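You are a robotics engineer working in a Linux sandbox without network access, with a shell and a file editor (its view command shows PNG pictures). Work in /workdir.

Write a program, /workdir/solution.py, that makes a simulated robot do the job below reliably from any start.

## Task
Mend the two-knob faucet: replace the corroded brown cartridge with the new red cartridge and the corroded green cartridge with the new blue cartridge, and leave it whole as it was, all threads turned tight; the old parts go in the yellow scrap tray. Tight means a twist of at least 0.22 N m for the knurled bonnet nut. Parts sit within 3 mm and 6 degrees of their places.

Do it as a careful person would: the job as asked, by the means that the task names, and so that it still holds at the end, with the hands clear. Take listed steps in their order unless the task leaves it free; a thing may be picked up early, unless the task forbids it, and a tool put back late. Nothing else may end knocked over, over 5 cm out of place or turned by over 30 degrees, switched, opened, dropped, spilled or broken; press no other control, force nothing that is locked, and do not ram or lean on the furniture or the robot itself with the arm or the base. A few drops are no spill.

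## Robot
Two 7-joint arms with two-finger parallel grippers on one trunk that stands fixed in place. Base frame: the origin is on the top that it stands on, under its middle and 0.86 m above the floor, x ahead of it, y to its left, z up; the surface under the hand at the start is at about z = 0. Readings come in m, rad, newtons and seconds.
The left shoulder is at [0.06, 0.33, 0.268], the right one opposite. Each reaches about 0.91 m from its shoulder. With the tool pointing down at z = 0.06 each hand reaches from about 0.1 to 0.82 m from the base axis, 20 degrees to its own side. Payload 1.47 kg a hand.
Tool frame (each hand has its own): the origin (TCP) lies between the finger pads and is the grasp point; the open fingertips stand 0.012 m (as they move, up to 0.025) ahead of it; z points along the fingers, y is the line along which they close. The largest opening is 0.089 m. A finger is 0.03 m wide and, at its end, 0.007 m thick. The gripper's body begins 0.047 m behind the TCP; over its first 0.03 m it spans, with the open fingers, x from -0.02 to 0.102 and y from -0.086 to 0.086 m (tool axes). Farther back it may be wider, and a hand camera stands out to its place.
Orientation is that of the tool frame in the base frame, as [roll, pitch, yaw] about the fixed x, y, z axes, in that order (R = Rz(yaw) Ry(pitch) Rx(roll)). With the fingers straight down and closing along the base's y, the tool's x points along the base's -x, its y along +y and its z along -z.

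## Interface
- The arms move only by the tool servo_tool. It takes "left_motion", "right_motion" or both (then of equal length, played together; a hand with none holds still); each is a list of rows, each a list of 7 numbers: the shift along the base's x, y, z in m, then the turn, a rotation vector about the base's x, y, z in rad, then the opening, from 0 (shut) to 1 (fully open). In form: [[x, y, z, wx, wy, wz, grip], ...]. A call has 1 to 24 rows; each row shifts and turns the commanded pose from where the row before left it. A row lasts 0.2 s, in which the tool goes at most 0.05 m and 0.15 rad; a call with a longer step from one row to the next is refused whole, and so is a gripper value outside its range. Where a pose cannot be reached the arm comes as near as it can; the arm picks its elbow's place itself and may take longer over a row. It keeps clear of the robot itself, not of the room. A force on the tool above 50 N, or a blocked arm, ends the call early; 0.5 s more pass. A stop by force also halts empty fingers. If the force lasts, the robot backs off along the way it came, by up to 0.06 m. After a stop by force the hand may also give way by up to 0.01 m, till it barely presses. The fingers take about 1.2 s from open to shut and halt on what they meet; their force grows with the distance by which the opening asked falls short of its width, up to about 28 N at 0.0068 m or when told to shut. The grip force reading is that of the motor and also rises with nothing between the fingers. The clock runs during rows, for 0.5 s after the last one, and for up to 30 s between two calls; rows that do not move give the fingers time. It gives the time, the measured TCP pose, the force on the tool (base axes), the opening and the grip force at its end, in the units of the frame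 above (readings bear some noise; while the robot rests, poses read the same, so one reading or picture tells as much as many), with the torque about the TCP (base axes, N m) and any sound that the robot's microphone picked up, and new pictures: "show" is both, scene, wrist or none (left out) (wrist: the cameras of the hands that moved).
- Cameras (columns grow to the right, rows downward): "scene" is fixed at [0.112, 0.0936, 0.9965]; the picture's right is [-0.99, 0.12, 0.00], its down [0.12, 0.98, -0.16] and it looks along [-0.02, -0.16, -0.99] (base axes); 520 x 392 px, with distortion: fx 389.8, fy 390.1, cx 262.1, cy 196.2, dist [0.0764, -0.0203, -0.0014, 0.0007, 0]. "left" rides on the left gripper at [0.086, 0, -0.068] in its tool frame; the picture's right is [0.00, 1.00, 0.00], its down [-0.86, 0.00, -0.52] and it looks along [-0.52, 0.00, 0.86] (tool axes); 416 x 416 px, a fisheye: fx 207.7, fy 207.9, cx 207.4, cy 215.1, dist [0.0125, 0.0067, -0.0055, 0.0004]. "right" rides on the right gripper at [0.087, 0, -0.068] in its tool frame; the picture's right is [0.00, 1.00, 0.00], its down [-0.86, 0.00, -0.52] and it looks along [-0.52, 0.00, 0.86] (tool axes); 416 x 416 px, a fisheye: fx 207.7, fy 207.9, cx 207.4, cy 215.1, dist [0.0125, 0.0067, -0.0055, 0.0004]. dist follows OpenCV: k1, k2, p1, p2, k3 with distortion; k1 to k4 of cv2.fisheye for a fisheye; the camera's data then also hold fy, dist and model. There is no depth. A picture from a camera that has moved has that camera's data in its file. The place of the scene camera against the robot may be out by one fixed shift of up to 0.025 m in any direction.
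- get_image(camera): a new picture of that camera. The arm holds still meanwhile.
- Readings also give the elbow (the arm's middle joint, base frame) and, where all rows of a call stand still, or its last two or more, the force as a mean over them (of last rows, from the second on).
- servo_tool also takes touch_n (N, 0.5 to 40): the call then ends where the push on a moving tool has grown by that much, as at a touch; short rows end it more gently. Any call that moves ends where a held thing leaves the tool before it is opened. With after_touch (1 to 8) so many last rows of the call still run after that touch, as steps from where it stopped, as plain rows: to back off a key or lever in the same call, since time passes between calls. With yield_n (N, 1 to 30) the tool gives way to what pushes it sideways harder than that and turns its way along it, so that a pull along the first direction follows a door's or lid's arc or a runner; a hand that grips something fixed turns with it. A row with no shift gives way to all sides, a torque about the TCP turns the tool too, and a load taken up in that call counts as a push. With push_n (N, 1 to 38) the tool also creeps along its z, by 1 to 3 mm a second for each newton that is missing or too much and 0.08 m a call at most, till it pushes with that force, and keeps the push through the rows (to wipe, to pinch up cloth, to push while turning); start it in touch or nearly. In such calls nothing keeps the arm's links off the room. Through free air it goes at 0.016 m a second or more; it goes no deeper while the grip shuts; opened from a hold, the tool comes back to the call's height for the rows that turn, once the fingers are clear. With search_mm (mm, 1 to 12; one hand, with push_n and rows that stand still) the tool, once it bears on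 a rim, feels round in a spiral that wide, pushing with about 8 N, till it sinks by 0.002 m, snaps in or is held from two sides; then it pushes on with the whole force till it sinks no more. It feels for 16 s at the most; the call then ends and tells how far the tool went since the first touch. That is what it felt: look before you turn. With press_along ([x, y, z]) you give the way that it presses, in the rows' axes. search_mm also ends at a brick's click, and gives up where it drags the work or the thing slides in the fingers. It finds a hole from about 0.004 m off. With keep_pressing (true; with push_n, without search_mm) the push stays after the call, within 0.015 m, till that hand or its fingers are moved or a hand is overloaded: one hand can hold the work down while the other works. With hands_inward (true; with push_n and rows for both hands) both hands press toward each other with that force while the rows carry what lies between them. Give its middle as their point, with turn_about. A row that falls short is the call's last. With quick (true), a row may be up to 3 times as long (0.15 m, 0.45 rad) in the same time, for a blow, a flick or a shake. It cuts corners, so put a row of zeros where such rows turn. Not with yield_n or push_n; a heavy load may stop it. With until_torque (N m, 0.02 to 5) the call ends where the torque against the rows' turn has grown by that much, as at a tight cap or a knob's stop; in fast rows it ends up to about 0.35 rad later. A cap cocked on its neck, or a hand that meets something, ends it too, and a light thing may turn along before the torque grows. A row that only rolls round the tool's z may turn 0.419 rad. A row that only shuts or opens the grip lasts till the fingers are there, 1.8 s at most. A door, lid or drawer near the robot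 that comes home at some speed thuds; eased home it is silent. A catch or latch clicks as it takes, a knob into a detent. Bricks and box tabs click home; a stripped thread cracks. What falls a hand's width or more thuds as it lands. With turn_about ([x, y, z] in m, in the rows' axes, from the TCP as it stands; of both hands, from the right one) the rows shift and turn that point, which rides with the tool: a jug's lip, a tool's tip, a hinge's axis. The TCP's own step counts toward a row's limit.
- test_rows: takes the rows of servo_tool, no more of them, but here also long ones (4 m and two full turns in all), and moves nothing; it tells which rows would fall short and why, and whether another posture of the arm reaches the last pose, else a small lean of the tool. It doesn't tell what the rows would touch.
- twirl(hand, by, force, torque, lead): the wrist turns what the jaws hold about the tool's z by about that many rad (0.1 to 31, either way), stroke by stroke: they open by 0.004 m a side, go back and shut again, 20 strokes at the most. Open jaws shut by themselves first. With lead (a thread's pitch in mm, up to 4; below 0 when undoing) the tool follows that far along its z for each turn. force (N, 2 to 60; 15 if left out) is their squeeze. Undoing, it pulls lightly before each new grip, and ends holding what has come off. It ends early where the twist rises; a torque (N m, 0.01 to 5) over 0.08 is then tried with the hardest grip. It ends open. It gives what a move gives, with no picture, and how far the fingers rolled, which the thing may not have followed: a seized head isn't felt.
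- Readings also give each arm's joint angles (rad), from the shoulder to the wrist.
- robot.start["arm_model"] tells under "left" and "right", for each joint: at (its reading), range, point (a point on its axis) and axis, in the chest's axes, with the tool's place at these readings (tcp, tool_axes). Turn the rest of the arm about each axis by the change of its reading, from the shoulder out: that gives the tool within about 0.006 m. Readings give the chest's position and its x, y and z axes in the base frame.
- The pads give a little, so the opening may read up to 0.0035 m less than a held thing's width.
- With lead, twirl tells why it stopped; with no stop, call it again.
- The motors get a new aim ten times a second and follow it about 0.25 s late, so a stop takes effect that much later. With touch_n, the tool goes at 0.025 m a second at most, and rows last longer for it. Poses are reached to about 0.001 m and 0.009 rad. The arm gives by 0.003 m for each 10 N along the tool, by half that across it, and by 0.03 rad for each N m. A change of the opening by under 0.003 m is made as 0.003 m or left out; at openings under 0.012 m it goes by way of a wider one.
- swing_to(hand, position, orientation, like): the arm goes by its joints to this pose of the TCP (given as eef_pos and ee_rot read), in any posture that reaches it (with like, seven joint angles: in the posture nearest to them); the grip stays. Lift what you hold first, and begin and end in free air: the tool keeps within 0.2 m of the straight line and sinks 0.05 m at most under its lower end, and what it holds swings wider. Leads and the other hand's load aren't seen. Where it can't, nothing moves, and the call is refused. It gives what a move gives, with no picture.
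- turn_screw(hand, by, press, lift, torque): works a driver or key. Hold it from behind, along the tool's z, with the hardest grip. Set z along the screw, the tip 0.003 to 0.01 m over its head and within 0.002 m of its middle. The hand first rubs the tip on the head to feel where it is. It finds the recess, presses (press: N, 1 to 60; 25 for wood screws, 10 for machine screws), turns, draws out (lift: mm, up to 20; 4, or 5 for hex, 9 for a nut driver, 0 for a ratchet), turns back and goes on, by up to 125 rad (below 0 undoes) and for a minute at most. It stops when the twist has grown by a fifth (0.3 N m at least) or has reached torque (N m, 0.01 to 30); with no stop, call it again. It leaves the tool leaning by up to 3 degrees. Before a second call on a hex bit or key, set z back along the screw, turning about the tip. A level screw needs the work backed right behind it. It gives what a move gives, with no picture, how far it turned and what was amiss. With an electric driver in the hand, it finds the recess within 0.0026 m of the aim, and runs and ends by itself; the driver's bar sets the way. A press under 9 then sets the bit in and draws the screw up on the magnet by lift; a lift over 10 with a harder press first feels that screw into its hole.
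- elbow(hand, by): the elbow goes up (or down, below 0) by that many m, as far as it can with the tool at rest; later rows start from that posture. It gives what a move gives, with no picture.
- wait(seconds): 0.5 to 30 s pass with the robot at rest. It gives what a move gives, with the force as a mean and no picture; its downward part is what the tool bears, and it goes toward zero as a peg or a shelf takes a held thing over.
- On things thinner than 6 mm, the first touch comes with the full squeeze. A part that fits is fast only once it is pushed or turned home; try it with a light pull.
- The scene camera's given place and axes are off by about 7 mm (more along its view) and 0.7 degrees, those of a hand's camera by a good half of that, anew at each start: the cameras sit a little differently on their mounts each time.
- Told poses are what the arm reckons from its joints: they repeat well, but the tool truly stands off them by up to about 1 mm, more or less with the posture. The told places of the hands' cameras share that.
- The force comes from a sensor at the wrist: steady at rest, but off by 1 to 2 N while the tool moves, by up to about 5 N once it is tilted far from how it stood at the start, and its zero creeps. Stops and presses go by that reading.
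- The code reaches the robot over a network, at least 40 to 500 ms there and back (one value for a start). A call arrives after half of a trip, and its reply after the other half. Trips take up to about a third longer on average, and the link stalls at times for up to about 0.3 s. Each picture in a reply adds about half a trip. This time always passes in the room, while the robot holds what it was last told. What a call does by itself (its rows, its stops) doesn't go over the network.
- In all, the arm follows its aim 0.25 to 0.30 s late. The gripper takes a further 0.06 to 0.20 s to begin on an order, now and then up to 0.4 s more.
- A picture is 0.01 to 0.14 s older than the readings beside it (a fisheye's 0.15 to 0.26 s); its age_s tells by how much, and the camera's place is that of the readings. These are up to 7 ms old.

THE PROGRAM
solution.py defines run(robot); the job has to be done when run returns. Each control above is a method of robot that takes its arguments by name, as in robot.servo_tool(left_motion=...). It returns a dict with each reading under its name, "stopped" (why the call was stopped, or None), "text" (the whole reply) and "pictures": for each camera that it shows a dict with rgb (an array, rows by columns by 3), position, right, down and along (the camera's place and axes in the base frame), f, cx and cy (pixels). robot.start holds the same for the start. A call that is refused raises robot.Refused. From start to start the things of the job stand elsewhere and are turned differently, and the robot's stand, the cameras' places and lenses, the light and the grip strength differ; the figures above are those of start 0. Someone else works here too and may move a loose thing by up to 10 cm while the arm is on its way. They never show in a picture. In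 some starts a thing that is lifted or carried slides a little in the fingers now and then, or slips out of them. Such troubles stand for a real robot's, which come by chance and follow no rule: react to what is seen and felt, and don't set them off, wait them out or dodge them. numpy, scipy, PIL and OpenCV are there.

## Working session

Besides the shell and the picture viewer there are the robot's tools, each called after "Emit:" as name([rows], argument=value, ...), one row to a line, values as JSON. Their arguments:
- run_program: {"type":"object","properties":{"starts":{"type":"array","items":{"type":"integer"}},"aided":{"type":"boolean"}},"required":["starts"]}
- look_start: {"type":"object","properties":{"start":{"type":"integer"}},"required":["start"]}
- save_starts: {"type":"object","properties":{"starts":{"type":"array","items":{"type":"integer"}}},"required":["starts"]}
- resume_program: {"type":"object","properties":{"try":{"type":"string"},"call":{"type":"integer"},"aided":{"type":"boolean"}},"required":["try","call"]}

Start 0 reads:
time: 0.0
left_eef_pos: [0.3484, 0.1781, 0.3313]
left_ee_rot: [-3.141, 0.0, -3.142]
left_wrist_force: [-0.1, -0.1, -0.1]
left_ft_torque: [0.01, -0.02, 0.0]
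left_finger_gap: 0.0887
left_gripper_force: 0.0
left_joint angles: [0.923, -0.555, -0.326, 2.224, -0.171, 1.452, -2.478]
left_elbow: [0.0061, 0.4299, 0.543]
right_eef_pos: [0.3577, -0.1575, 0.3698]
right_ee_rot: [3.141, 0.002, -3.14]
right_wrist_force: [-0.1, 0.0, 0.0]
right_ft_torque: [0.0, -0.01, 0.0]
right_finger_gap: 0.0887
right_gripper_force: 0.1
right_joint angles: [1.052, -0.489, -0.386, 2.056, -0.178, 1.543, -2.431]
right_elbow: [0.0301, -0.422, 0.5498]
chest position: [-0.0, 0.0, 0.268]
chest axes: [[1.0, 0.0, 0.0], [0.0, 1.0, 0.0], [0.0, 0.0, 1.0]]
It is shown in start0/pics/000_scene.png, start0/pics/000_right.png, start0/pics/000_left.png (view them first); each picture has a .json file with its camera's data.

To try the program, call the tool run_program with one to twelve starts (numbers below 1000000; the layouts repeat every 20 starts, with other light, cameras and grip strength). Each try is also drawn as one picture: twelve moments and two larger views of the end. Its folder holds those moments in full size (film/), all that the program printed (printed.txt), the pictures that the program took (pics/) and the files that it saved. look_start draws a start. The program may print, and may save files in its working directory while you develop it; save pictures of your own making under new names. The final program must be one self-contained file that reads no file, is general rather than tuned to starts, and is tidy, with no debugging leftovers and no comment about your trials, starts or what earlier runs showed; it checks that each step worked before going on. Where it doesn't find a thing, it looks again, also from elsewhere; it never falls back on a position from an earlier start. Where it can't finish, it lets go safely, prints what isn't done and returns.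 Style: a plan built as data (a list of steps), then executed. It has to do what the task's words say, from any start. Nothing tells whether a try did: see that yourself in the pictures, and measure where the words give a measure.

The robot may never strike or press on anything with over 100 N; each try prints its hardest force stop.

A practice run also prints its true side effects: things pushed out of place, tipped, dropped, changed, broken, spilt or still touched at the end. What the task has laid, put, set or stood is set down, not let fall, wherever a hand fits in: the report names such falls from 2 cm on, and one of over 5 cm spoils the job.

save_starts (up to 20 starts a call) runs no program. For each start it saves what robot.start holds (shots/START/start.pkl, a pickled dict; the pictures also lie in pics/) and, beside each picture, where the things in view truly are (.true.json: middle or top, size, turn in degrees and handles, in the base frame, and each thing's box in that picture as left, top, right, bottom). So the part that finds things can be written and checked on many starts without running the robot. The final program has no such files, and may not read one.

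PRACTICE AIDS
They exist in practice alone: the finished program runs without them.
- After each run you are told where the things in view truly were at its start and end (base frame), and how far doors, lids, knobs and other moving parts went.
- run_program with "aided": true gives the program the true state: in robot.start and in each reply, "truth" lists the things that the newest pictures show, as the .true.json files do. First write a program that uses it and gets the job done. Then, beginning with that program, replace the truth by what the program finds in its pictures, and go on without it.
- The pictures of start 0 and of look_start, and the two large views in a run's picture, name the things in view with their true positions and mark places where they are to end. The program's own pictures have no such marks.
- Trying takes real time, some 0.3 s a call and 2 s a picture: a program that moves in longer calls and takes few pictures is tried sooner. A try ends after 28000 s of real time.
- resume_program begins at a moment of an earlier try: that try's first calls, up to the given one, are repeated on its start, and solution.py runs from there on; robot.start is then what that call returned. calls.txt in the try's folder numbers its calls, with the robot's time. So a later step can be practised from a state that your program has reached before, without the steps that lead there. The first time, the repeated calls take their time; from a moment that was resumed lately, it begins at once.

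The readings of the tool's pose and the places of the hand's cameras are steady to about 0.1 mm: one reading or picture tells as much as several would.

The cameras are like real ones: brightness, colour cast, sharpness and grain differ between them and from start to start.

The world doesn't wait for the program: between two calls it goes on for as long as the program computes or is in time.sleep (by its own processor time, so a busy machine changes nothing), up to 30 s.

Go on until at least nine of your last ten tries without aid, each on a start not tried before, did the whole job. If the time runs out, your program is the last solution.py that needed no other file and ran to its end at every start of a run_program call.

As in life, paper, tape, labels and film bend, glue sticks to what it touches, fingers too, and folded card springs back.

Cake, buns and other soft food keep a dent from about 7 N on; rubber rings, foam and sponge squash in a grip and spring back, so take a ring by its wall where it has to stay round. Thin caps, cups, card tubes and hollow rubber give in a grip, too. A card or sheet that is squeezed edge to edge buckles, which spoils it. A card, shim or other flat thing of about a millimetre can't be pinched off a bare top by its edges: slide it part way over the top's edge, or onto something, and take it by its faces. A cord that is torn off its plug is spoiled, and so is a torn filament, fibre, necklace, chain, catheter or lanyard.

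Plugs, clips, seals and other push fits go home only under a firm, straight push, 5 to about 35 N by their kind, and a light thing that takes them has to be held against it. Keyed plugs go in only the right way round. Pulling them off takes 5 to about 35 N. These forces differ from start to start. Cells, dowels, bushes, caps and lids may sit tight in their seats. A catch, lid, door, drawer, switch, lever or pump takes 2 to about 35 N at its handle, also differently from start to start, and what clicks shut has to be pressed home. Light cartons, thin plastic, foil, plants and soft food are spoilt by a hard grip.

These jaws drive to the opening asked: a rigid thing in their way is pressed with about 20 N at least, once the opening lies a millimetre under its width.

```bash
cd /workdir; ls -laR . | head -50; cat start0/pics/*.json; nproc; free -g; python3 -c "import cv2, numpy, scipy; print(cv2.__version__, numpy.__version__, scipy.__version__)"; pip list 2>/dev/null
```

```text
.:
total 16
drwxr-xr-x  4 agent agent 4096 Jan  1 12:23 .
drwxr-xr-x 22 root  root  4096 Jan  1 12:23 ..
drwxr-xr-x  2 agent agent 4096 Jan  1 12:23 pics
drwxr-xr-x  3 agent agent 4096 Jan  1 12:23 start0

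./pics:
total 8
drwxr-xr-x 2 agent agent 4096 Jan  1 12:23 .
drwxr-xr-x 4 agent agent 4096 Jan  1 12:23 ..

./start0:
total 12
drwxr-xr-x 3 agent agent 4096 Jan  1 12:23 .
drwxr-xr-x 4 agent agent 4096 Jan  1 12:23 ..
drwxr-xr-x 2 agent agent 4096 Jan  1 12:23 pics

./start0/pics:
total 856
drwxr-xr-x 2 agent agent   4096 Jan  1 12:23 .
drwxr-xr-x 3 agent agent   4096 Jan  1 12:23 ..
-rw-r--r-- 1 agent agent    268 Jan  1  1970 000_left.json
-rw-r--r-- 1 agent agent 285413 Jan  1  1970 000_left.png
-rw-r--r-- 1 agent agent    271 Jan  1  1970 000_right.json
-rw-r--r-- 1 agent agent 258284 Jan  1  1970 000_right.png
-rw-r--r-- 1 agent agent    275 Jan  1  1970 000_scene.json
-rw-r--r-- 1 agent agent 304804 Jan  1  1970 000_scene.png
{"position": [0.2616, 0.1767, 0.3988], "right": [-0.0006, 1.0, -0.0011], "down": [0.856, 0.001, 0.517], "along": [0.517, -0.0006, -0.856], "f": 207.7, "cx": 207.4, "cy": 215.1, "fy": 207.9, "dist": [0.0125, 0.0067, -0.0055, 0.0004], "model": "fisheye", "age_s": 0.205}{"position": [0.2717, -0.1572, 0.4366], "right": [-0.0021, 1.0, -0.0003], "down": [0.855, 0.0019, 0.5187], "along": [0.5187, 0.0009, -0.855], "f": 207.7, "cx": 207.4, "cy": 215.1, "fy": 207.9, "dist": [0.0125, 0.0067, -0.0055, 0.0004], "model": "fisheye", "age_s": 0.248}{"position": [0.112, 0.0936, 0.9965], "right": [-0.9929, 0.119, 0.0], "down": [0.1173, 0.9794, -0.1645], "along": [-0.0196, -0.1633, -0.9864], "f": 389.8, "cx": 262.1, "cy": 196.2, "fy": 390.1, "dist": [0.0764, -0.0203, -0.0014, 0.0007, 0], "model": "radial", "age_s": 0.102}2
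               total        used        free      shared  buff/cache   available
Mem:               3           0           3           0           0           3
Swap:              0           0           0
4.12.0 2.3.5 1.16.1
```

View /workdir/start0/pics/000_scene.png

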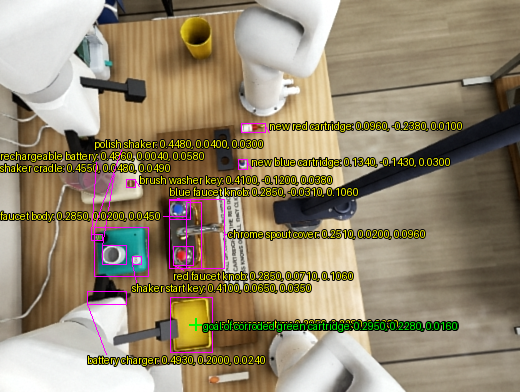

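View /workdir/start0/pics/000_left.png

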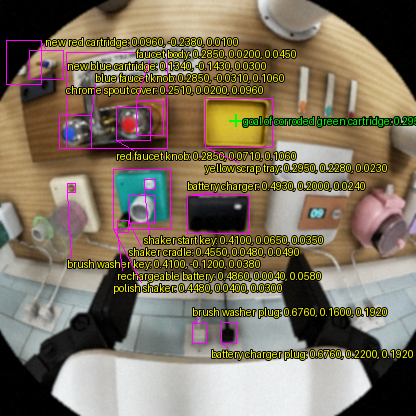

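View /workdir/start0/pics/000_right.png

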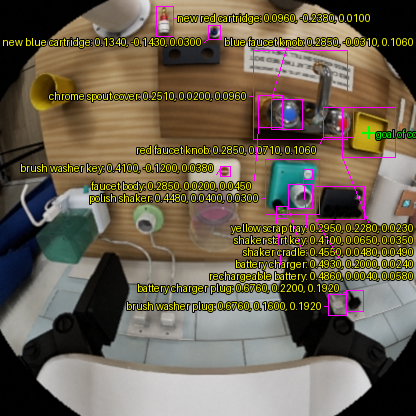

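Emit:
save_starts(starts=[0,1,2,3,4,5,6,7,8,9,10,11,12,13,14,15,16,17,18,19])

```text
shots/0: start.pkl, pics/000_scene.true.json, pics/000_right.true.json, pics/000_left.true.json
shots/1: start.pkl, pics/000_scene.true.json, pics/000_right.true.json, pics/000_left.true.json
shots/2: start.pkl, pics/000_scene.true.json, pics/000_right.true.json, pics/000_left.true.json
shots/3: start.pkl, pics/000_scene.true.json, pics/000_right.true.json, pics/000_left.true.json
shots/4: start.pkl, pics/000_scene.true.json, pics/000_right.true.json, pics/000_left.true.json
shots/5: start.pkl, pics/000_scene.true.json, pics/000_right.true.json, pics/000_left.true.json
shots/6: start.pkl, pics/000_scene.true.json, pics/000_right.true.json, pics/000_left.true.json
shots/7: start.pkl, pics/000_scene.true.json, pics/000_right.true.json, pics/000_left.true.json
shots/8: start.pkl, pics/000_scene.true.json, pics/000_right.true.json, pics/000_left.true.json
shots/9: start.pkl, pics/000_scene.true.json, pics/000_right.true.json, pics/000_left.true.json
shots/10: start.pkl, pics/000_scene.true.json, pics/000_right.true.json, pics/000_left.true.json
shots/11: start.pkl, pics/000_scene.true.json, pics/000_right.true.json, pics/000_left.true.json
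shots/12: start.pkl, pics/000_scene.true.json, pics/000_right.true.json, pics/000_left.true.json
shots/13: start.pkl, pics/000_scene.true.json, pics/000_right.true.json, pics/000_left.true.json
shots/14: start.pkl, pics/000_scene.true.json, pics/000_right.true.json, pics/000_left.true.json
shots/15: start.pkl, pics/000_scene.true.json, pics/000_right.true.json, pics/000_left.true.json
shots/16: start.pkl, pics/000_scene.true.json, pics/000_right.true.json, pics/000_left.true.json
shots/17: start.pkl, pics/000_scene.true.json, pics/000_right.true.json, pics/000_left.true.json
shots/18: start.pkl, pics/000_scene.true.json, pics/000_right.true.json, pics/000_left.true.json
shots/19: start.pkl, pics/000_scene.true.json, pics/000_right.true.json, pics/000_left.true.json
```

```bash
cd /workdir; ls shots/0 shots/0/pics; cat shots/0/pics/000_scene.true.json; echo; python3 -c "
import pickle
s=pickle.load(open('shots/0/start.pkl','rb'))
for k,v in s.items():
    if k=='pictures':
        for c,p in v.items(): print(c,{a:(b if a!='rgb' else b.shape) for a,b in p.items()})
    else: print(k,':',v)
"
```

```text
shots/0:
pics
start.pkl

shots/0/pics:
000_left.json
000_left.png
000_left.true.json
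000_right.json
000_right.png
000_right.true.json
000_scene.json
000_scene.png
000_scene.true.json
{"time_s": 0.0, "things": [{"name": "new red cartridge", "centre": [0.096, -0.238, 0.01], "size": [0.02, 0.02, 0.06], "yaw": -89.0, "tilt": 90, "foot_top_z": [-0.002, 0.021], "box": [241, 123, 265, 132]}, {"name": "new blue cartridge", "centre": [0.134, -0.143, 0.03], "size": [0.02, 0.02, 0.06], "yaw": 150.0, "tilt": 0, "foot_top_z": [0.0, 0.06], "box": [238, 159, 247, 169]}, {"name": "chrome spout cover", "centre": [0.251, 0.02, 0.096], "size": [0.156, 0.123, 0.104], "yaw": -90.0, "tilt": 0, "foot_top_z": [0.044, 0.148], "box": [169, 199, 224, 268]}, {"name": "red faucet knob", "centre": [0.285, 0.071, 0.106], "size": [0.041, 0.041, 0.032], "yaw": -90.0, "tilt": 0, "foot_top_z": [0.09, 0.122], "box": [173, 246, 193, 265]}, {"name": "blue faucet knob", "centre": [0.285, -0.031, 0.106], "size": [0.041, 0.041, 0.032], "yaw": -90.0, "tilt": 0, "foot_top_z": [0.09, 0.122], "box": [169, 200, 190, 219]}, {"name": "scrap", "top": [0.295, 0.228, 0.016], "size": [0.104, 0.079], "yaw": -90.0}, {"name": "yellow scrap tray", "centre": [0.295, 0.228, 0.023], "size": [0.11, 0.085, 0.022], "yaw": -90.0, "tilt": 0, "foot_top_z": [0.012, 0.034], "box": [170, 297, 212, 352]}, {"name": "shaker start key", "centre": [0.41, 0.065, 0.035], "moves": "slides", "axis": [0.0, 0.0, -1.0], "now": -0.0, "shut_open": [0.0, 0.003], "box": [132, 256, 141, 264]}, {"name": "shaker cradle", "centre": [0.455, 0.048, 0.049], "moves": "turns", "axis": [1.0, 0.0, 0.0], "pivot": [0.455, 0.048, 0.037], "now": -0.0, "shut_open": [0.0, 8.0], "box": [102, 245, 126, 264]}, {"name": "faucet body", "centre": [0.285, 0.02, 0.045], "size": [0.16, 0.058, 0.062], "yaw": -90.0, "tilt": 0, "foot_top_z": [0.014, 0.076], "box":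 [186, 202, 201, 268]}, {"name": "brush washer key", "centre": [0.41, -0.12, 0.038], "moves": "slides", "axis": [0.0, 0.0, -1.0], "now": -0.0, "shut_open": [0.0, 0.003], "box": [126, 179, 135, 187]}, {"name": "battery charger", "centre": [0.493, 0.2, 0.024], "size": [0.132, 0.085, 0.047], "yaw": -90.0, "tilt": 0, "foot_top_z": [0.0, 0.047], "box": [87, 291, 126, 304]}, {"name": "rechargeable battery", "centre": [0.486, 0.004, 0.058], "size": [0.014, 0.014, 0.048], "yaw": 0.0, "tilt": 0, "foot_top_z": [0.034, 0.083], "box": [91, 234, 102, 240]}, {"name": "brush washer plug", "centre": [0.676, 0.16, 0.192], "size": [0.028, 0.04, 0.028], "yaw": -90.0, "tilt": 90, "foot_top_z": [0.172, 0.212]}, {"name": "battery charger plug", "centre": [0.676, 0.22, 0.192], "size": [0.028, 0.04, 0.028], "yaw": -90.0, "tilt": 90, "foot_top_z": [0.172, 0.212]}, {"name": "polish shaker", "centre": [0.448, 0.04, 0.03], "size": [0.11, 0.115, 0.059], "yaw": -90.0, "tilt": 0, "foot_top_z": [0.0, 0.059], "box": [94, 227, 148, 276]}]}
stopped : None
text : time: 0.0
left_eef_pos: [0.3484, 0.1781, 0.3313]
left_ee_rot: [-3.141, 0.0, -3.142]
left_wrist_force: [-0.1, -0.1, -0.1]
left_ft_torque: [0.01, -0.02, 0.0]
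left_finger_gap: 0.0887
left_gripper_force: 0.0
left_joint angles: [0.923, -0.555, -0.326, 2.224, -0.171, 1.452, -2.478]
left_elbow: [0.0061, 0.4299, 0.543]
right_eef_pos: [0.3577, -0.1575, 0.3698]
right_ee_rot: [3.141, 0.002, -3.14]
right_wrist_force: [-0.1, 0.0, 0.0]
right_ft_torque: [0.0, -0.01, 0.0]
right_finger_gap: 0.0887
right_gripper_force: 0.1
right_joint angles: [1.052, -0.489, -0.386, 2.056, -0.178, 1.543, -2.431]
right_elbow: [0.0301, -0.422, 0.5498]
chest position: [-0.0, 0.0, 0.268]
chest axes: [[1.0, 0.0, 0.0], [0.0, 1.0, 0.0], [0.0, 0.0, 1.0]]
time : 0.0
left_eef_pos : [0.3484, 0.1781, 0.3313]
left_ee_rot : [-3.141, 0.0, -3.142]
left_wrist_force : [-0.1, -0.1, -0.1]
left_ft_torque : [0.01, -0.02, 0.0]
left_finger_gap : 0.0887
left_gripper_force : 0.0
left_joint angles : [0.923, -0.555, -0.326, 2.224, -0.171, 1.452, -2.478]
left_elbow : [0.0061, 0.4299, 0.543]
right_eef_pos : [0.3577, -0.1575, 0.3698]
right_ee_rot : [3.141, 0.002, -3.14]
right_wrist_force : [-0.1, 0.0, 0.0]
right_ft_torque : [0.0, -0.01, 0.0]
right_finger_gap : 0.0887
right_gripper_force : 0.1
right_joint angles : [1.052, -0.489, -0.386, 2.056, -0.178, 1.543, -2.431]
right_elbow : [0.0301, -0.422, 0.5498]
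chest position : [-0.0, 0.0, 0.268]
chest axes : [[1.0, 0.0, 0.0], [0.0, 1.0, 0.0], [0.0, 0.0, 1.0]]
scene {'position': array([0.112 , 0.0936, 0.9965]), 'right': array([-0.9929,  0.119 ,  0.    ]), 'down': array([ 0.1173,  0.9794, -0.1645]), 'along': array([-0.0196, -0.1633, -0.9864]), 'f': 389.8, 'cx': 262.1, 'cy': 196.2, 'fy': 390.1, 'dist': array([ 0.0764, -0.0203, -0.0014,  0.0007,  0.    ]), 'model': 'radial', 'age_s': 0.102, 'rgb': (392, 520, 3)}
right {'position': array([ 0.2717, -0.1572,  0.4366]), 'right': array([-2.1e-03,  1.0e+00, -3.0e-04]), 'down': array([0.855 , 0.0019, 0.5187]), 'along': array([ 0.5187,  0.0009, -0.855 ]), 'f': 207.7, 'cx': 207.4, 'cy': 215.1, 'fy': 207.9, 'dist': array([ 0.0125,  0.0067, -0.0055,  0.0004]), 'model': 'fisheye', 'age_s': 0.248, 'rgb': (416, 416, 3)}
left {'position': array([0.2616, 0.1767, 0.3988]), 'right': array([-6.0e-04,  1.0e+00, -1.1e-03]), 'down': array([0.856, 0.001, 0.517]), 'along': array([ 5.17e-01, -6.00e-04, -8.56e-01]), 'f': 207.7, 'cx': 207.4, 'cy': 215.1, 'fy': 207.9, 'dist': array([ 0.0125,  0.0067, -0.0055,  0.0004]), 'model': 'fisheye', 'age_s': 0.205, 'rgb': (416, 416, 3)}
arm_model : {'left': {'at': [0.9231, -0.55571, -0.3262, 2.2239, -0.17052, 1.45159, -2.47749], 'range': [[-3.05433, 3.05433], [-2.02458, 2.05949], [-3.05433, 3.05433], [-0.05236, 3.15905], [-3.05433, 3.05433], [-1.65806, 3.10669], [-3.05433, 3.05433]], 'point': [[0.06, 0.33, 0.0], [0.06, 0.33, 0.0], [-0.0333, 0.4533, 0.2489], [0.0056, 0.4297, 0.2752], [0.2888, 0.225, 0.3102], [0.2888, 0.225, 0.3102], [0.3486, 0.1781, 0.2131]], 'axis': [[0.0, 0.0, -1.0], [0.7974, 0.6034, 0.0], [0.3183, -0.4207, -0.8495], [0.5912, 0.7886, -0.169], [-0.782, 0.6118, 0.1193], [0.6161, 0.7876, -0.0005], [0.0005, 0.0002, 1.0]], 'slides': [False, False, False,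 False, False, False, False], 'tcp': [0.3485, 0.1781, 0.0633], 'tool_axes': [[-1.0, -0.0003, 0.0005], [-0.0003, 1.0, -0.0002], [-0.0005, -0.0002, -1.0]]}, 'right': {'at': [1.05174, -0.48869, -0.38589, 2.05617, -0.17837, 1.54235, -2.43124], 'range': [[-3.05433, 3.05433], [-2.02458, 2.05949], [-3.05433, 3.05433], [-0.05236, 3.15905], [-3.05433, 3.05433], [-1.65806, 3.10669], [-3.05433, 3.05433]], 'point': [[0.06, -0.33, 0.0], [0.06, -0.33, 0.0], [-0.0082, -0.4494, 0.2587], [0.0302, -0.422, 0.2816], [0.2999, -0.2072, 0.3485], [0.2999, -0.2072, 0.3485], [0.3575, -0.1575, 0.2516]], 'axis': [[0.0, 0.0, 1.0], [-0.8683, 0.4961, 0.0], [-0.2329, -0.4076, 0.8829], [-0.6396, 0.7481, 0.1767], [0.7566, 0.6533, -0.0272], [-0.6535, 0.7569, -0.0007], [0.0014, 0.0002, -1.0]], 'slides': [False, False, False, False, False, False, False], 'tcp': [0.3578, -0.1575, 0.1018], 'tool_axes': [[-1.0, -0.0019, -0.0014], [-0.0019, 1.0, 0.0002], [0.0014, 0.0002, -1.0]]}}
```

```bash
cd /workdir; mkdir -p dev; python3 -c "
import pickle, json, cv2, numpy as np
for i in range(20):
    names={}
    for c in ['scene','left','right']:
        for t in json.load(open(f'shots/{i}/pics/000_{c}.true.json'))['things']:
            names[t['name']]=t
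    print('---',i)
    for n,t in names.items():
        if any(k in n for k in ['cartridge','faucet','spout','scrap tray','bonnet','nut','rest','holder']):
            print('  ',n,t.get('centre'),t.get('size'),t.get('yaw'),t.get('tilt'),t.get('foot_top_z'))
    print('   other',[n for n in names if not any(k in n for k in ['cartridge','faucet','spout','scrap'])])
for g in range(4):
    ims=[pickle.load(open(f'shots/{i}/start.pkl','rb'))['pictures']['scene']['rgb'] for i in range(g*6,min(g*6+6,20))]
    while len(ims)<6: ims.append(ims[0]*0)
    im=np.vstack([np.hstack(ims[:3]),np.hstack(ims[3:])])
    cv2.imwrite(f'dev/sc{g}.png',im[...,::-1])
"
```

```text
--- 0
   new red cartridge [0.096, -0.238, 0.01] [0.02, 0.02, 0.06] -89.0 90 [-0.002, 0.021]
   new blue cartridge [0.134, -0.143, 0.03] [0.02, 0.02, 0.06] 150.0 0 [0.0, 0.06]
   chrome spout cover [0.251, 0.02, 0.096] [0.156, 0.123, 0.104] -90.0 0 [0.044, 0.148]
   red faucet knob [0.285, 0.071, 0.106] [0.041, 0.041, 0.032] -90.0 0 [0.09, 0.122]
   blue faucet knob [0.285, -0.031, 0.106] [0.041, 0.041, 0.032] -90.0 0 [0.09, 0.122]
   yellow scrap tray [0.295, 0.228, 0.023] [0.11, 0.085, 0.022] -90.0 0 [0.012, 0.034]
   faucet body [0.285, 0.02, 0.045] [0.16, 0.058, 0.062] -90.0 0 [0.014, 0.076]
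   other ['shaker start key', 'shaker cradle', 'brush washer key', 'battery charger', 'rechargeable battery', 'brush washer plug', 'battery charger plug', 'polish shaker']
--- 1
   new red cartridge [0.185, -0.2, 0.03] [0.02, 0.02, 0.06] -44.0 0 [0.0, 0.06]
   new blue cartridge [0.147, -0.135, 0.01] [0.02, 0.02, 0.06] 90.0 90 [-0.004, 0.023]
   chrome spout cover [0.301, 0.07, 0.096] [0.156, 0.123, 0.104] -90.0 0 [0.044, 0.148]
   red faucet knob [0.335, 0.121, 0.106] [0.041, 0.041, 0.032] -90.0 0 [0.09, 0.122]
   blue faucet knob [0.335, 0.019, 0.106] [0.041, 0.041, 0.032] -90.0 0 [0.09, 0.122]
   yellow scrap tray [0.345, 0.278, 0.023] [0.11, 0.085, 0.022] -90.0 0 [0.012, 0.034]
   faucet body [0.335, 0.07, 0.045] [0.16, 0.058, 0.062] -90.0 0 [0.014, 0.076]
   other ['shaker start key', 'shaker cradle', 'brush washer key', 'battery charger', 'rechargeable battery', 'brush washer plug', 'battery charger plug', 'polish shaker']
--- 2
   new red cartridge [0.223, -0.198, 0.042] [0.02, 0.02, 0.06] 151.0 0 [0.012, 0.072]
   new blue cartridge [0.13, -0.163, 0.03] [0.02, 0.02, 0.06] 102.0 0 [0.0, 0.06]
   chrome spout cover [0.251, 0.07, 0.096] [0.156, 0.123, 0.104] -90.0 0 [0.044, 0.148]
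   red faucet knob [0.285, 0.121, 0.106] [0.041, 0.041, 0.032] -90.0 0 [0.09, 0.122]
   blue faucet knob [0.285, 0.019, 0.106] [0.041, 0.041, 0.032] -90.0 0 [0.09, 0.122]
   faucet body [0.285, 0.07, 0.045] [0.16, 0.058, 0.062] -90.0 0 [0.014, 0.076]
   yellow scrap tray [0.259, 0.217, 0.023] [0.11, 0.085, 0.022] -7.0 0 [0.012, 0.034]
   other ['brush washer key', 'brush washer', 'toothbrush dock plug', 'shaker start key', 'shaker cradle', 'water flosser plug', 'rechargeable battery', 'charger switch']
--- 3
   new red cartridge [0.378, -0.005, 0.042] [0.02, 0.02, 0.06] 17.0 0 [0.012, 0.072]
   new blue cartridge [0.183, 0.038, 0.03] [0.02, 0.02, 0.06] 153.0 0 [0.0, 0.06]
   chrome spout cover [0.301, 0.12, 0.096] [0.156, 0.123, 0.104] -90.0 0 [0.044, 0.148]
   red faucet knob [0.335, 0.171, 0.106] [0.041, 0.041, 0.032] -90.0 0 [0.09, 0.122]
   blue faucet knob [0.335, 0.069, 0.106] [0.041, 0.041, 0.032] -90.0 0 [0.09, 0.122]
   yellow scrap tray [0.345, 0.328, 0.023] [0.11, 0.085, 0.022] -90.0 0 [0.012, 0.034]
   faucet body [0.335, 0.12, 0.045] [0.16, 0.058, 0.062] -90.0 0 [0.014, 0.076]
   faucet repair board [0.295, 0.12, 0.02] [0.54, 0.2, 0.04] -90.0 0 [0.0, 0.04]
   other ['brush washer key', 'shaker start key', 'shaker cradle', 'nail lamp timer key', 'brush washer', 'battery charger', 'gel nail swatch']
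--- 4
   new red cartridge [0.423, -0.151, 0.026] [0.02, 0.02, 0.06] -87.0 50 [-0.002, 0.054]
   new blue cartridge [0.149, -0.223, 0.01] [0.02, 0.02, 0.06] -89.0 90 [-0.004, 0.024]
   chrome spout cover [0.301, -0.03, 0.096] [0.156, 0.123, 0.104] -90.0 0 [0.044, 0.148]
   red faucet knob [0.335, 0.021, 0.106] [0.041, 0.041, 0.032] -90.0 0 [0.09, 0.122]
   blue faucet knob [0.335, -0.081, 0.106] [0.041, 0.041, 0.032] -90.0 0 [0.09, 0.122]
   yellow scrap tray [0.345, 0.178, 0.023] [0.11, 0.085, 0.022] -90.0 0 [0.012, 0.034]
   faucet body [0.335, -0.03, 0.045] [0.16, 0.058, 0.062] -90.0 0 [0.014, 0.076]
   faucet repair board [0.295, -0.03, 0.02] [0.54, 0.2, 0.04] -90.0 0 [0.0, 0.04]
   other ['brush washer key', 'brush washer', 'rechargeable battery', 'shaker start key', 'shaker cradle', 'charger switch', 'toothbrush dock plug']
--- 5
   new red cartridge [0.243, -0.296, 0.01] [0.02, 0.02, 0.06] 8.0 90 [-0.004, 0.024]
   new blue cartridge [0.22, -0.14, 0.042] [0.02, 0.02, 0.06] -144.0 0 [0.012, 0.072]
   chrome spout cover [0.251, 0.02, 0.096] [0.156, 0.123, 0.104] -90.0 0 [0.044, 0.148]
   red faucet knob [0.285, 0.071, 0.106] [0.041, 0.041, 0.032] -90.0 0 [0.09, 0.122]
   blue faucet knob [0.285, -0.031, 0.106] [0.041, 0.041, 0.032] -90.0 0 [0.09, 0.122]
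   other ['toothbrush dock plug', 'water flosser plug', 'flosser wand', 'brush washer key', 'brush washer', 'flosser switch', 'toothbrush dock', 'toothbrush dock cord', 'water flosser', 'shaker start key']
--- 6
   new red cartridge [0.266, -0.179, 0.042] [0.02, 0.02, 0.06] 45.0 0 [0.012, 0.072]
   new blue cartridge [0.342, -0.227, 0.042] [0.02, 0.02, 0.06] -171.0 0 [0.012, 0.072]
   chrome spout cover [0.301, -0.03, 0.096] [0.156, 0.123, 0.104] -90.0 0 [0.044, 0.148]
   red faucet knob [0.335, 0.021, 0.106] [0.041, 0.041, 0.032] -90.0 0 [0.09, 0.122]
   blue faucet knob [0.335, -0.081, 0.106] [0.041, 0.041, 0.032] -90.0 0 [0.09, 0.122]
   faucet body [0.335, -0.03, 0.045] [0.16, 0.058, 0.062] -90.0 0 [0.014, 0.076]
   yellow scrap tray [0.345, 0.178, 0.023] [0.11, 0.085, 0.022] -90.0 0 [0.012, 0.034]
   other ['brush washer key', 'brush washer', 'toothbrush dock plug', 'water flosser plug', 'shaker start key', 'shaker cradle', 'flosser wand', 'flosser switch']
--- 7
   new red cartridge [0.1, -0.076, 0.01] [0.02, 0.02, 0.06] 86.0 90 [-0.002, 0.021]
   new blue cartridge [0.372, -0.193, 0.026] [0.02, 0.02, 0.06] 107.0 51 [-0.003, 0.055]
   chrome spout cover [0.251, -0.08, 0.096] [0.156, 0.123, 0.104] -90.0 0 [0.044, 0.148]
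   red faucet knob [0.285, -0.029, 0.106] [0.041, 0.041, 0.032] -90.0 0 [0.09, 0.122]
   blue faucet knob [0.285, -0.131, 0.106] [0.041, 0.041, 0.032] -90.0 0 [0.09, 0.122]
   other ['brush washer key', 'brush washer', 'toothbrush dock plug', 'water flosser plug', 'shaker cradle', 'rechargeable battery', 'shaker start key', 'brush washer plug', 'charger switch', 'battery charger plug']
--- 8
   new red cartridge [0.27, -0.218, 0.042] [0.02, 0.02, 0.06] 121.0 0 [0.012, 0.072]
   new blue cartridge [0.307, -0.145, 0.042] [0.02, 0.02, 0.06] 18.0 0 [0.012, 0.072]
   chrome spout cover [0.301, -0.03, 0.096] [0.156, 0.123, 0.104] -90.0 0 [0.044, 0.148]
   red faucet knob [0.335, 0.021, 0.106] [0.041, 0.041, 0.032] -90.0 0 [0.09, 0.122]
   blue faucet knob [0.335, -0.081, 0.106] [0.041, 0.041, 0.032] -90.0 0 [0.09, 0.122]
   faucet body [0.335, -0.03, 0.045] [0.16, 0.058, 0.062] -90.0 0 [0.014, 0.076]
   yellow scrap tray [0.345, 0.178, 0.023] [0.11, 0.085, 0.022] -90.0 0 [0.012, 0.034]
   faucet repair board [0.295, -0.03, 0.02] [0.54, 0.2, 0.04] -90.0 0 [0.0, 0.04]
   other ['shaker start key', 'brush washer key', 'shaker cradle', 'brush washer', 'rechargeable battery', 'polish shaker', 'battery charger']
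--- 9
   new red cartridge [0.21, 0.012, 0.042] [0.02, 0.02, 0.06] 24.0 0 [0.012, 0.072]
   new blue cartridge [0.155, -0.059, 0.01] [0.02, 0.02, 0.06] -94.0 90 [-0.004, 0.024]
   chrome spout cover [0.301, 0.02, 0.096] [0.156, 0.123, 0.104] -90.0 0 [0.044, 0.148]
   red faucet knob [0.335, 0.071, 0.106] [0.041, 0.041, 0.032] -90.0 0 [0.09, 0.122]
   blue faucet knob [0.335, -0.031, 0.106] [0.041, 0.041, 0.032] -90.0 0 [0.09, 0.122]
   yellow scrap tray [0.345, 0.228, 0.023] [0.11, 0.085, 0.022] -90.0 0 [0.012, 0.034]
   faucet body [0.335, 0.02, 0.045] [0.16, 0.058, 0.062] -90.0 0 [0.014, 0.076]
   other ['brush washer key', 'brush washer', 'rechargeable battery', 'charger switch', 'shaker cradle', 'nail lamp timer key', 'shaker start key', 'battery charger']
--- 10
   new red cartridge [0.185, 0.026, 0.03] [0.02, 0.02, 0.06] -158.0 0 [0.0, 0.06]
   new blue cartridge [0.297, 0.001, 0.042] [0.02, 0.02, 0.06] -91.0 0 [0.012, 0.072]
   chrome spout cover [0.301, 0.12, 0.096] [0.156, 0.123, 0.104] -90.0 0 [0.044, 0.148]
   red faucet knob [0.335, 0.171, 0.106] [0.041, 0.041, 0.032] -90.0 0 [0.09, 0.122]
   blue faucet knob [0.335, 0.069, 0.106] [0.041, 0.041, 0.032] -90.0 0 [0.09, 0.122]
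   faucet body [0.335, 0.12, 0.045] [0.16, 0.058, 0.062] -90.0 0 [0.014, 0.076]
   faucet repair board [0.295, 0.12, 0.02] [0.54, 0.2, 0.04] -90.0 0 [0.0, 0.04]
   other ['brush washer key', 'brush washer', 'nail lamp timer key', 'rechargeable battery', 'shaker cradle', 'shaker start key', 'nail lamp', 'polish shaker']
--- 11
   new red cartridge [0.223, -0.162, 0.042] [0.02, 0.02, 0.06] 10.0 0 [0.012, 0.072]
   new blue cartridge [0.297, -0.147, 0.042] [0.02, 0.02, 0.06] -152.0 0 [0.012, 0.072]
   chrome spout cover [0.301, -0.03, 0.096] [0.156, 0.123, 0.104] -90.0 0 [0.044, 0.148]
   red faucet knob [0.335, 0.021, 0.106] [0.041, 0.041, 0.032] -90.0 0 [0.09, 0.122]
   blue faucet knob [0.335, -0.081, 0.106] [0.041, 0.041, 0.032] -90.0 0 [0.09, 0.122]
   yellow scrap tray [0.345, 0.178, 0.023] [0.11, 0.085, 0.022] -90.0 0 [0.012, 0.034]
   faucet body [0.335, -0.03, 0.045] [0.16, 0.058, 0.062] -90.0 0 [0.014, 0.076]
   faucet repair board [0.295, -0.03, 0.02] [0.54, 0.2, 0.04] -90.0 0 [0.0, 0.04]
   other ['brush washer key', 'shaker start key', 'shaker cradle', 'charger switch', 'brush washer', 'battery charger', 'rechargeable battery']
--- 12
   new red cartridge [0.152, -0.081, 0.01] [0.02, 0.02, 0.06] 89.0 90 [-0.002, 0.021]
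   new blue cartridge [0.268, -0.113, 0.042] [0.02, 0.02, 0.06] 142.0 0 [0.012, 0.072]
   chrome spout cover [0.301, 0.02, 0.096] [0.156, 0.123, 0.104] -90.0 0 [0.044, 0.148]
   red faucet knob [0.335, 0.071, 0.106] [0.041, 0.041, 0.032] -90.0 0 [0.09, 0.122]
   blue faucet knob [0.335, -0.031, 0.106] [0.041, 0.041, 0.032] -90.0 0 [0.09, 0.122]
   yellow scrap tray [0.345, 0.228, 0.023] [0.11, 0.085, 0.022] -90.0 0 [0.012, 0.034]
   faucet body [0.335, 0.02, 0.045] [0.16, 0.058, 0.062] -90.0 0 [0.014, 0.076]
   other ['charger switch', 'brush washer key', 'shaker start key', 'nail lamp timer key', 'battery charger', 'shaker cradle', 'brush washer', 'battery charger plug']
--- 13
   new red cartridge [0.306, -0.247, 0.042] [0.02, 0.02, 0.06] -84.0 0 [0.012, 0.072]
   new blue cartridge [0.199, -0.141, 0.042] [0.02, 0.02, 0.06] 99.0 0 [0.012, 0.072]
   chrome spout cover [0.301, -0.03, 0.096] [0.156, 0.123, 0.104] -90.0 0 [0.044, 0.148]
   red faucet knob [0.335, 0.021, 0.106] [0.041, 0.041, 0.032] -90.0 0 [0.09, 0.122]
   blue faucet knob [0.335, -0.081, 0.106] [0.041, 0.041, 0.032] -90.0 0 [0.09, 0.122]
   yellow scrap tray [0.345, 0.178, 0.023] [0.11, 0.085, 0.022] -90.0 0 [0.012, 0.034]
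   faucet body [0.335, -0.03, 0.045] [0.16, 0.058, 0.062] -90.0 0 [0.014, 0.076]
   other ['shaker start key', 'shaker cradle', 'toothbrush dock plug', 'brush washer key', 'water flosser plug', 'flosser wand', 'brush washer', 'battery charger']
--- 14
   new red cartridge [0.341, -0.051, 0.042] [0.02, 0.02, 0.06] 24.0 0 [0.012, 0.072]
   new blue cartridge [0.279, -0.176, 0.042] [0.02, 0.02, 0.06] -36.0 0 [0.012, 0.072]
   chrome spout cover [0.251, -0.03, 0.096] [0.156, 0.123, 0.104] -90.0 0 [0.044, 0.148]
   red faucet knob [0.285, 0.021, 0.106] [0.041, 0.041, 0.032] -90.0 0 [0.09, 0.122]
   blue faucet knob [0.285, -0.081, 0.106] [0.041, 0.041, 0.032] -90.0 0 [0.09, 0.122]
   other ['toothbrush dock plug', 'water flosser plug', 'flosser wand', 'brush washer', 'brush washer key', 'toothbrush dock', 'flosser switch', 'toothbrush dock cord', 'water flosser', 'water flosser cord']
--- 15
   new red cartridge [0.265, -0.215, 0.042] [0.02, 0.02, 0.06] 146.0 0 [0.012, 0.072]
   new blue cartridge [0.227, -0.163, 0.042] [0.02, 0.02, 0.06] 18.0 0 [0.012, 0.072]
   chrome spout cover [0.301, -0.03, 0.096] [0.156, 0.123, 0.104] -90.0 0 [0.044, 0.148]
   red faucet knob [0.335, 0.021, 0.106] [0.041, 0.041, 0.032] -90.0 0 [0.09, 0.122]
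   blue faucet knob [0.335, -0.081, 0.106] [0.041, 0.041, 0.032] -90.0 0 [0.09, 0.122]
   faucet body [0.335, -0.03, 0.045] [0.16, 0.058, 0.062] -90.0 0 [0.014, 0.076]
   yellow scrap tray [0.345, 0.178, 0.023] [0.11, 0.085, 0.022] -90.0 0 [0.012, 0.034]
   faucet repair board [0.295, -0.03, 0.02] [0.54, 0.2, 0.04] -90.0 0 [0.0, 0.04]
   other ['brush washer key', 'shaker start key', 'shaker cradle', 'rechargeable battery', 'brush washer', 'polish shaker', 'charger switch']
--- 16
   new red cartridge [0.098, -0.141, 0.01] [0.02, 0.02, 0.06] -91.0 90 [-0.002, 0.021]
   new blue cartridge [0.247, -0.102, 0.042] [0.02, 0.02, 0.06] -78.0 0 [0.012, 0.072]
   chrome spout cover [0.251, 0.07, 0.096] [0.156, 0.123, 0.104] -90.0 0 [0.044, 0.148]
   red faucet knob [0.285, 0.121, 0.106] [0.041, 0.041, 0.032] -90.0 0 [0.09, 0.122]
   blue faucet knob [0.285, 0.019, 0.106] [0.041, 0.041, 0.032] -90.0 0 [0.09, 0.122]
   faucet body [0.285, 0.07, 0.045] [0.16, 0.058, 0.062] -90.0 0 [0.014, 0.076]
   yellow scrap tray [0.295, 0.278, 0.023] [0.11, 0.085, 0.022] -90.0 0 [0.012, 0.034]
   other ['shaker start key', 'brush washer key', 'shaker cradle', 'rechargeable battery', 'brush washer plug', 'brush washer', 'polish shaker', 'battery charger plug']
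--- 17
   new red cartridge [0.134, -0.009, 0.03] [0.02, 0.02, 0.06] 24.0 0 [0.0, 0.06]
   new blue cartridge [0.307, -0.136, 0.042] [0.02, 0.02, 0.06] -127.0 0 [0.012, 0.072]
   chrome spout cover [0.251, 0.07, 0.096] [0.156, 0.123, 0.104] -90.0 0 [0.044, 0.148]
   red faucet knob [0.285, 0.121, 0.106] [0.041, 0.041, 0.032] -90.0 0 [0.09, 0.122]
   blue faucet knob [0.285, 0.019, 0.106] [0.041, 0.041, 0.032] -90.0 0 [0.09, 0.122]
   yellow scrap tray [0.295, 0.278, 0.023] [0.11, 0.085, 0.022] -90.0 0 [0.012, 0.034]
   other ['rechargeable battery', 'charger switch', 'toothbrush dock plug', 'brush washer key', 'shaker start key', 'battery charger plug', 'shaker cradle', 'brush washer', 'battery charger']
--- 18
   new red cartridge [0.132, -0.112, 0.03] [0.02, 0.02, 0.06] 80.0 0 [0.0, 0.06]
   new blue cartridge [0.334, -0.144, 0.042] [0.02, 0.02, 0.06] 7.0 0 [0.012, 0.072]
   chrome spout cover [0.251, -0.03, 0.096] [0.156, 0.123, 0.104] -90.0 0 [0.044, 0.148]
   red faucet knob [0.285, 0.021, 0.106] [0.041, 0.041, 0.032] -90.0 0 [0.09, 0.122]
   blue faucet knob [0.285, -0.081, 0.106] [0.041, 0.041, 0.032] -90.0 0 [0.09, 0.122]
   yellow scrap tray [0.295, 0.178, 0.023] [0.11, 0.085, 0.022] -90.0 0 [0.012, 0.034]
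   other ['battery charger plug', 'brush washer plug', 'charger switch', 'battery charger', 'shaker cradle', 'shaker start key', 'battery charger cord', 'rechargeable battery', 'nail lamp timer key']
--- 19
   new red cartridge [0.232, -0.183, 0.042] [0.02, 0.02, 0.06] 150.0 0 [0.012, 0.072]
   new blue cartridge [0.356, -0.031, 0.03] [0.02, 0.02, 0.06] -156.0 0 [0.0, 0.06]
   chrome spout cover [0.251, 0.02, 0.096] [0.156, 0.123, 0.104] -90.0 0 [0.044, 0.148]
   red faucet knob [0.285, 0.071, 0.106] [0.041, 0.041, 0.032] -90.0 0 [0.09, 0.122]
   blue faucet knob [0.285, -0.031, 0.106] [0.041, 0.041, 0.032] -90.0 0 [0.09, 0.122]
   faucet body [0.285, 0.02, 0.045] [0.16, 0.058, 0.062] -90.0 0 [0.014, 0.076]
   yellow scrap tray [0.295, 0.228, 0.023] [0.11, 0.085, 0.022] -90.0 0 [0.012, 0.034]
   other ['shaker cradle', 'shaker start key', 'rechargeable battery', 'brush washer plug', 'charger switch', 'polish shaker', 'brush washer key', 'battery charger plug']
```

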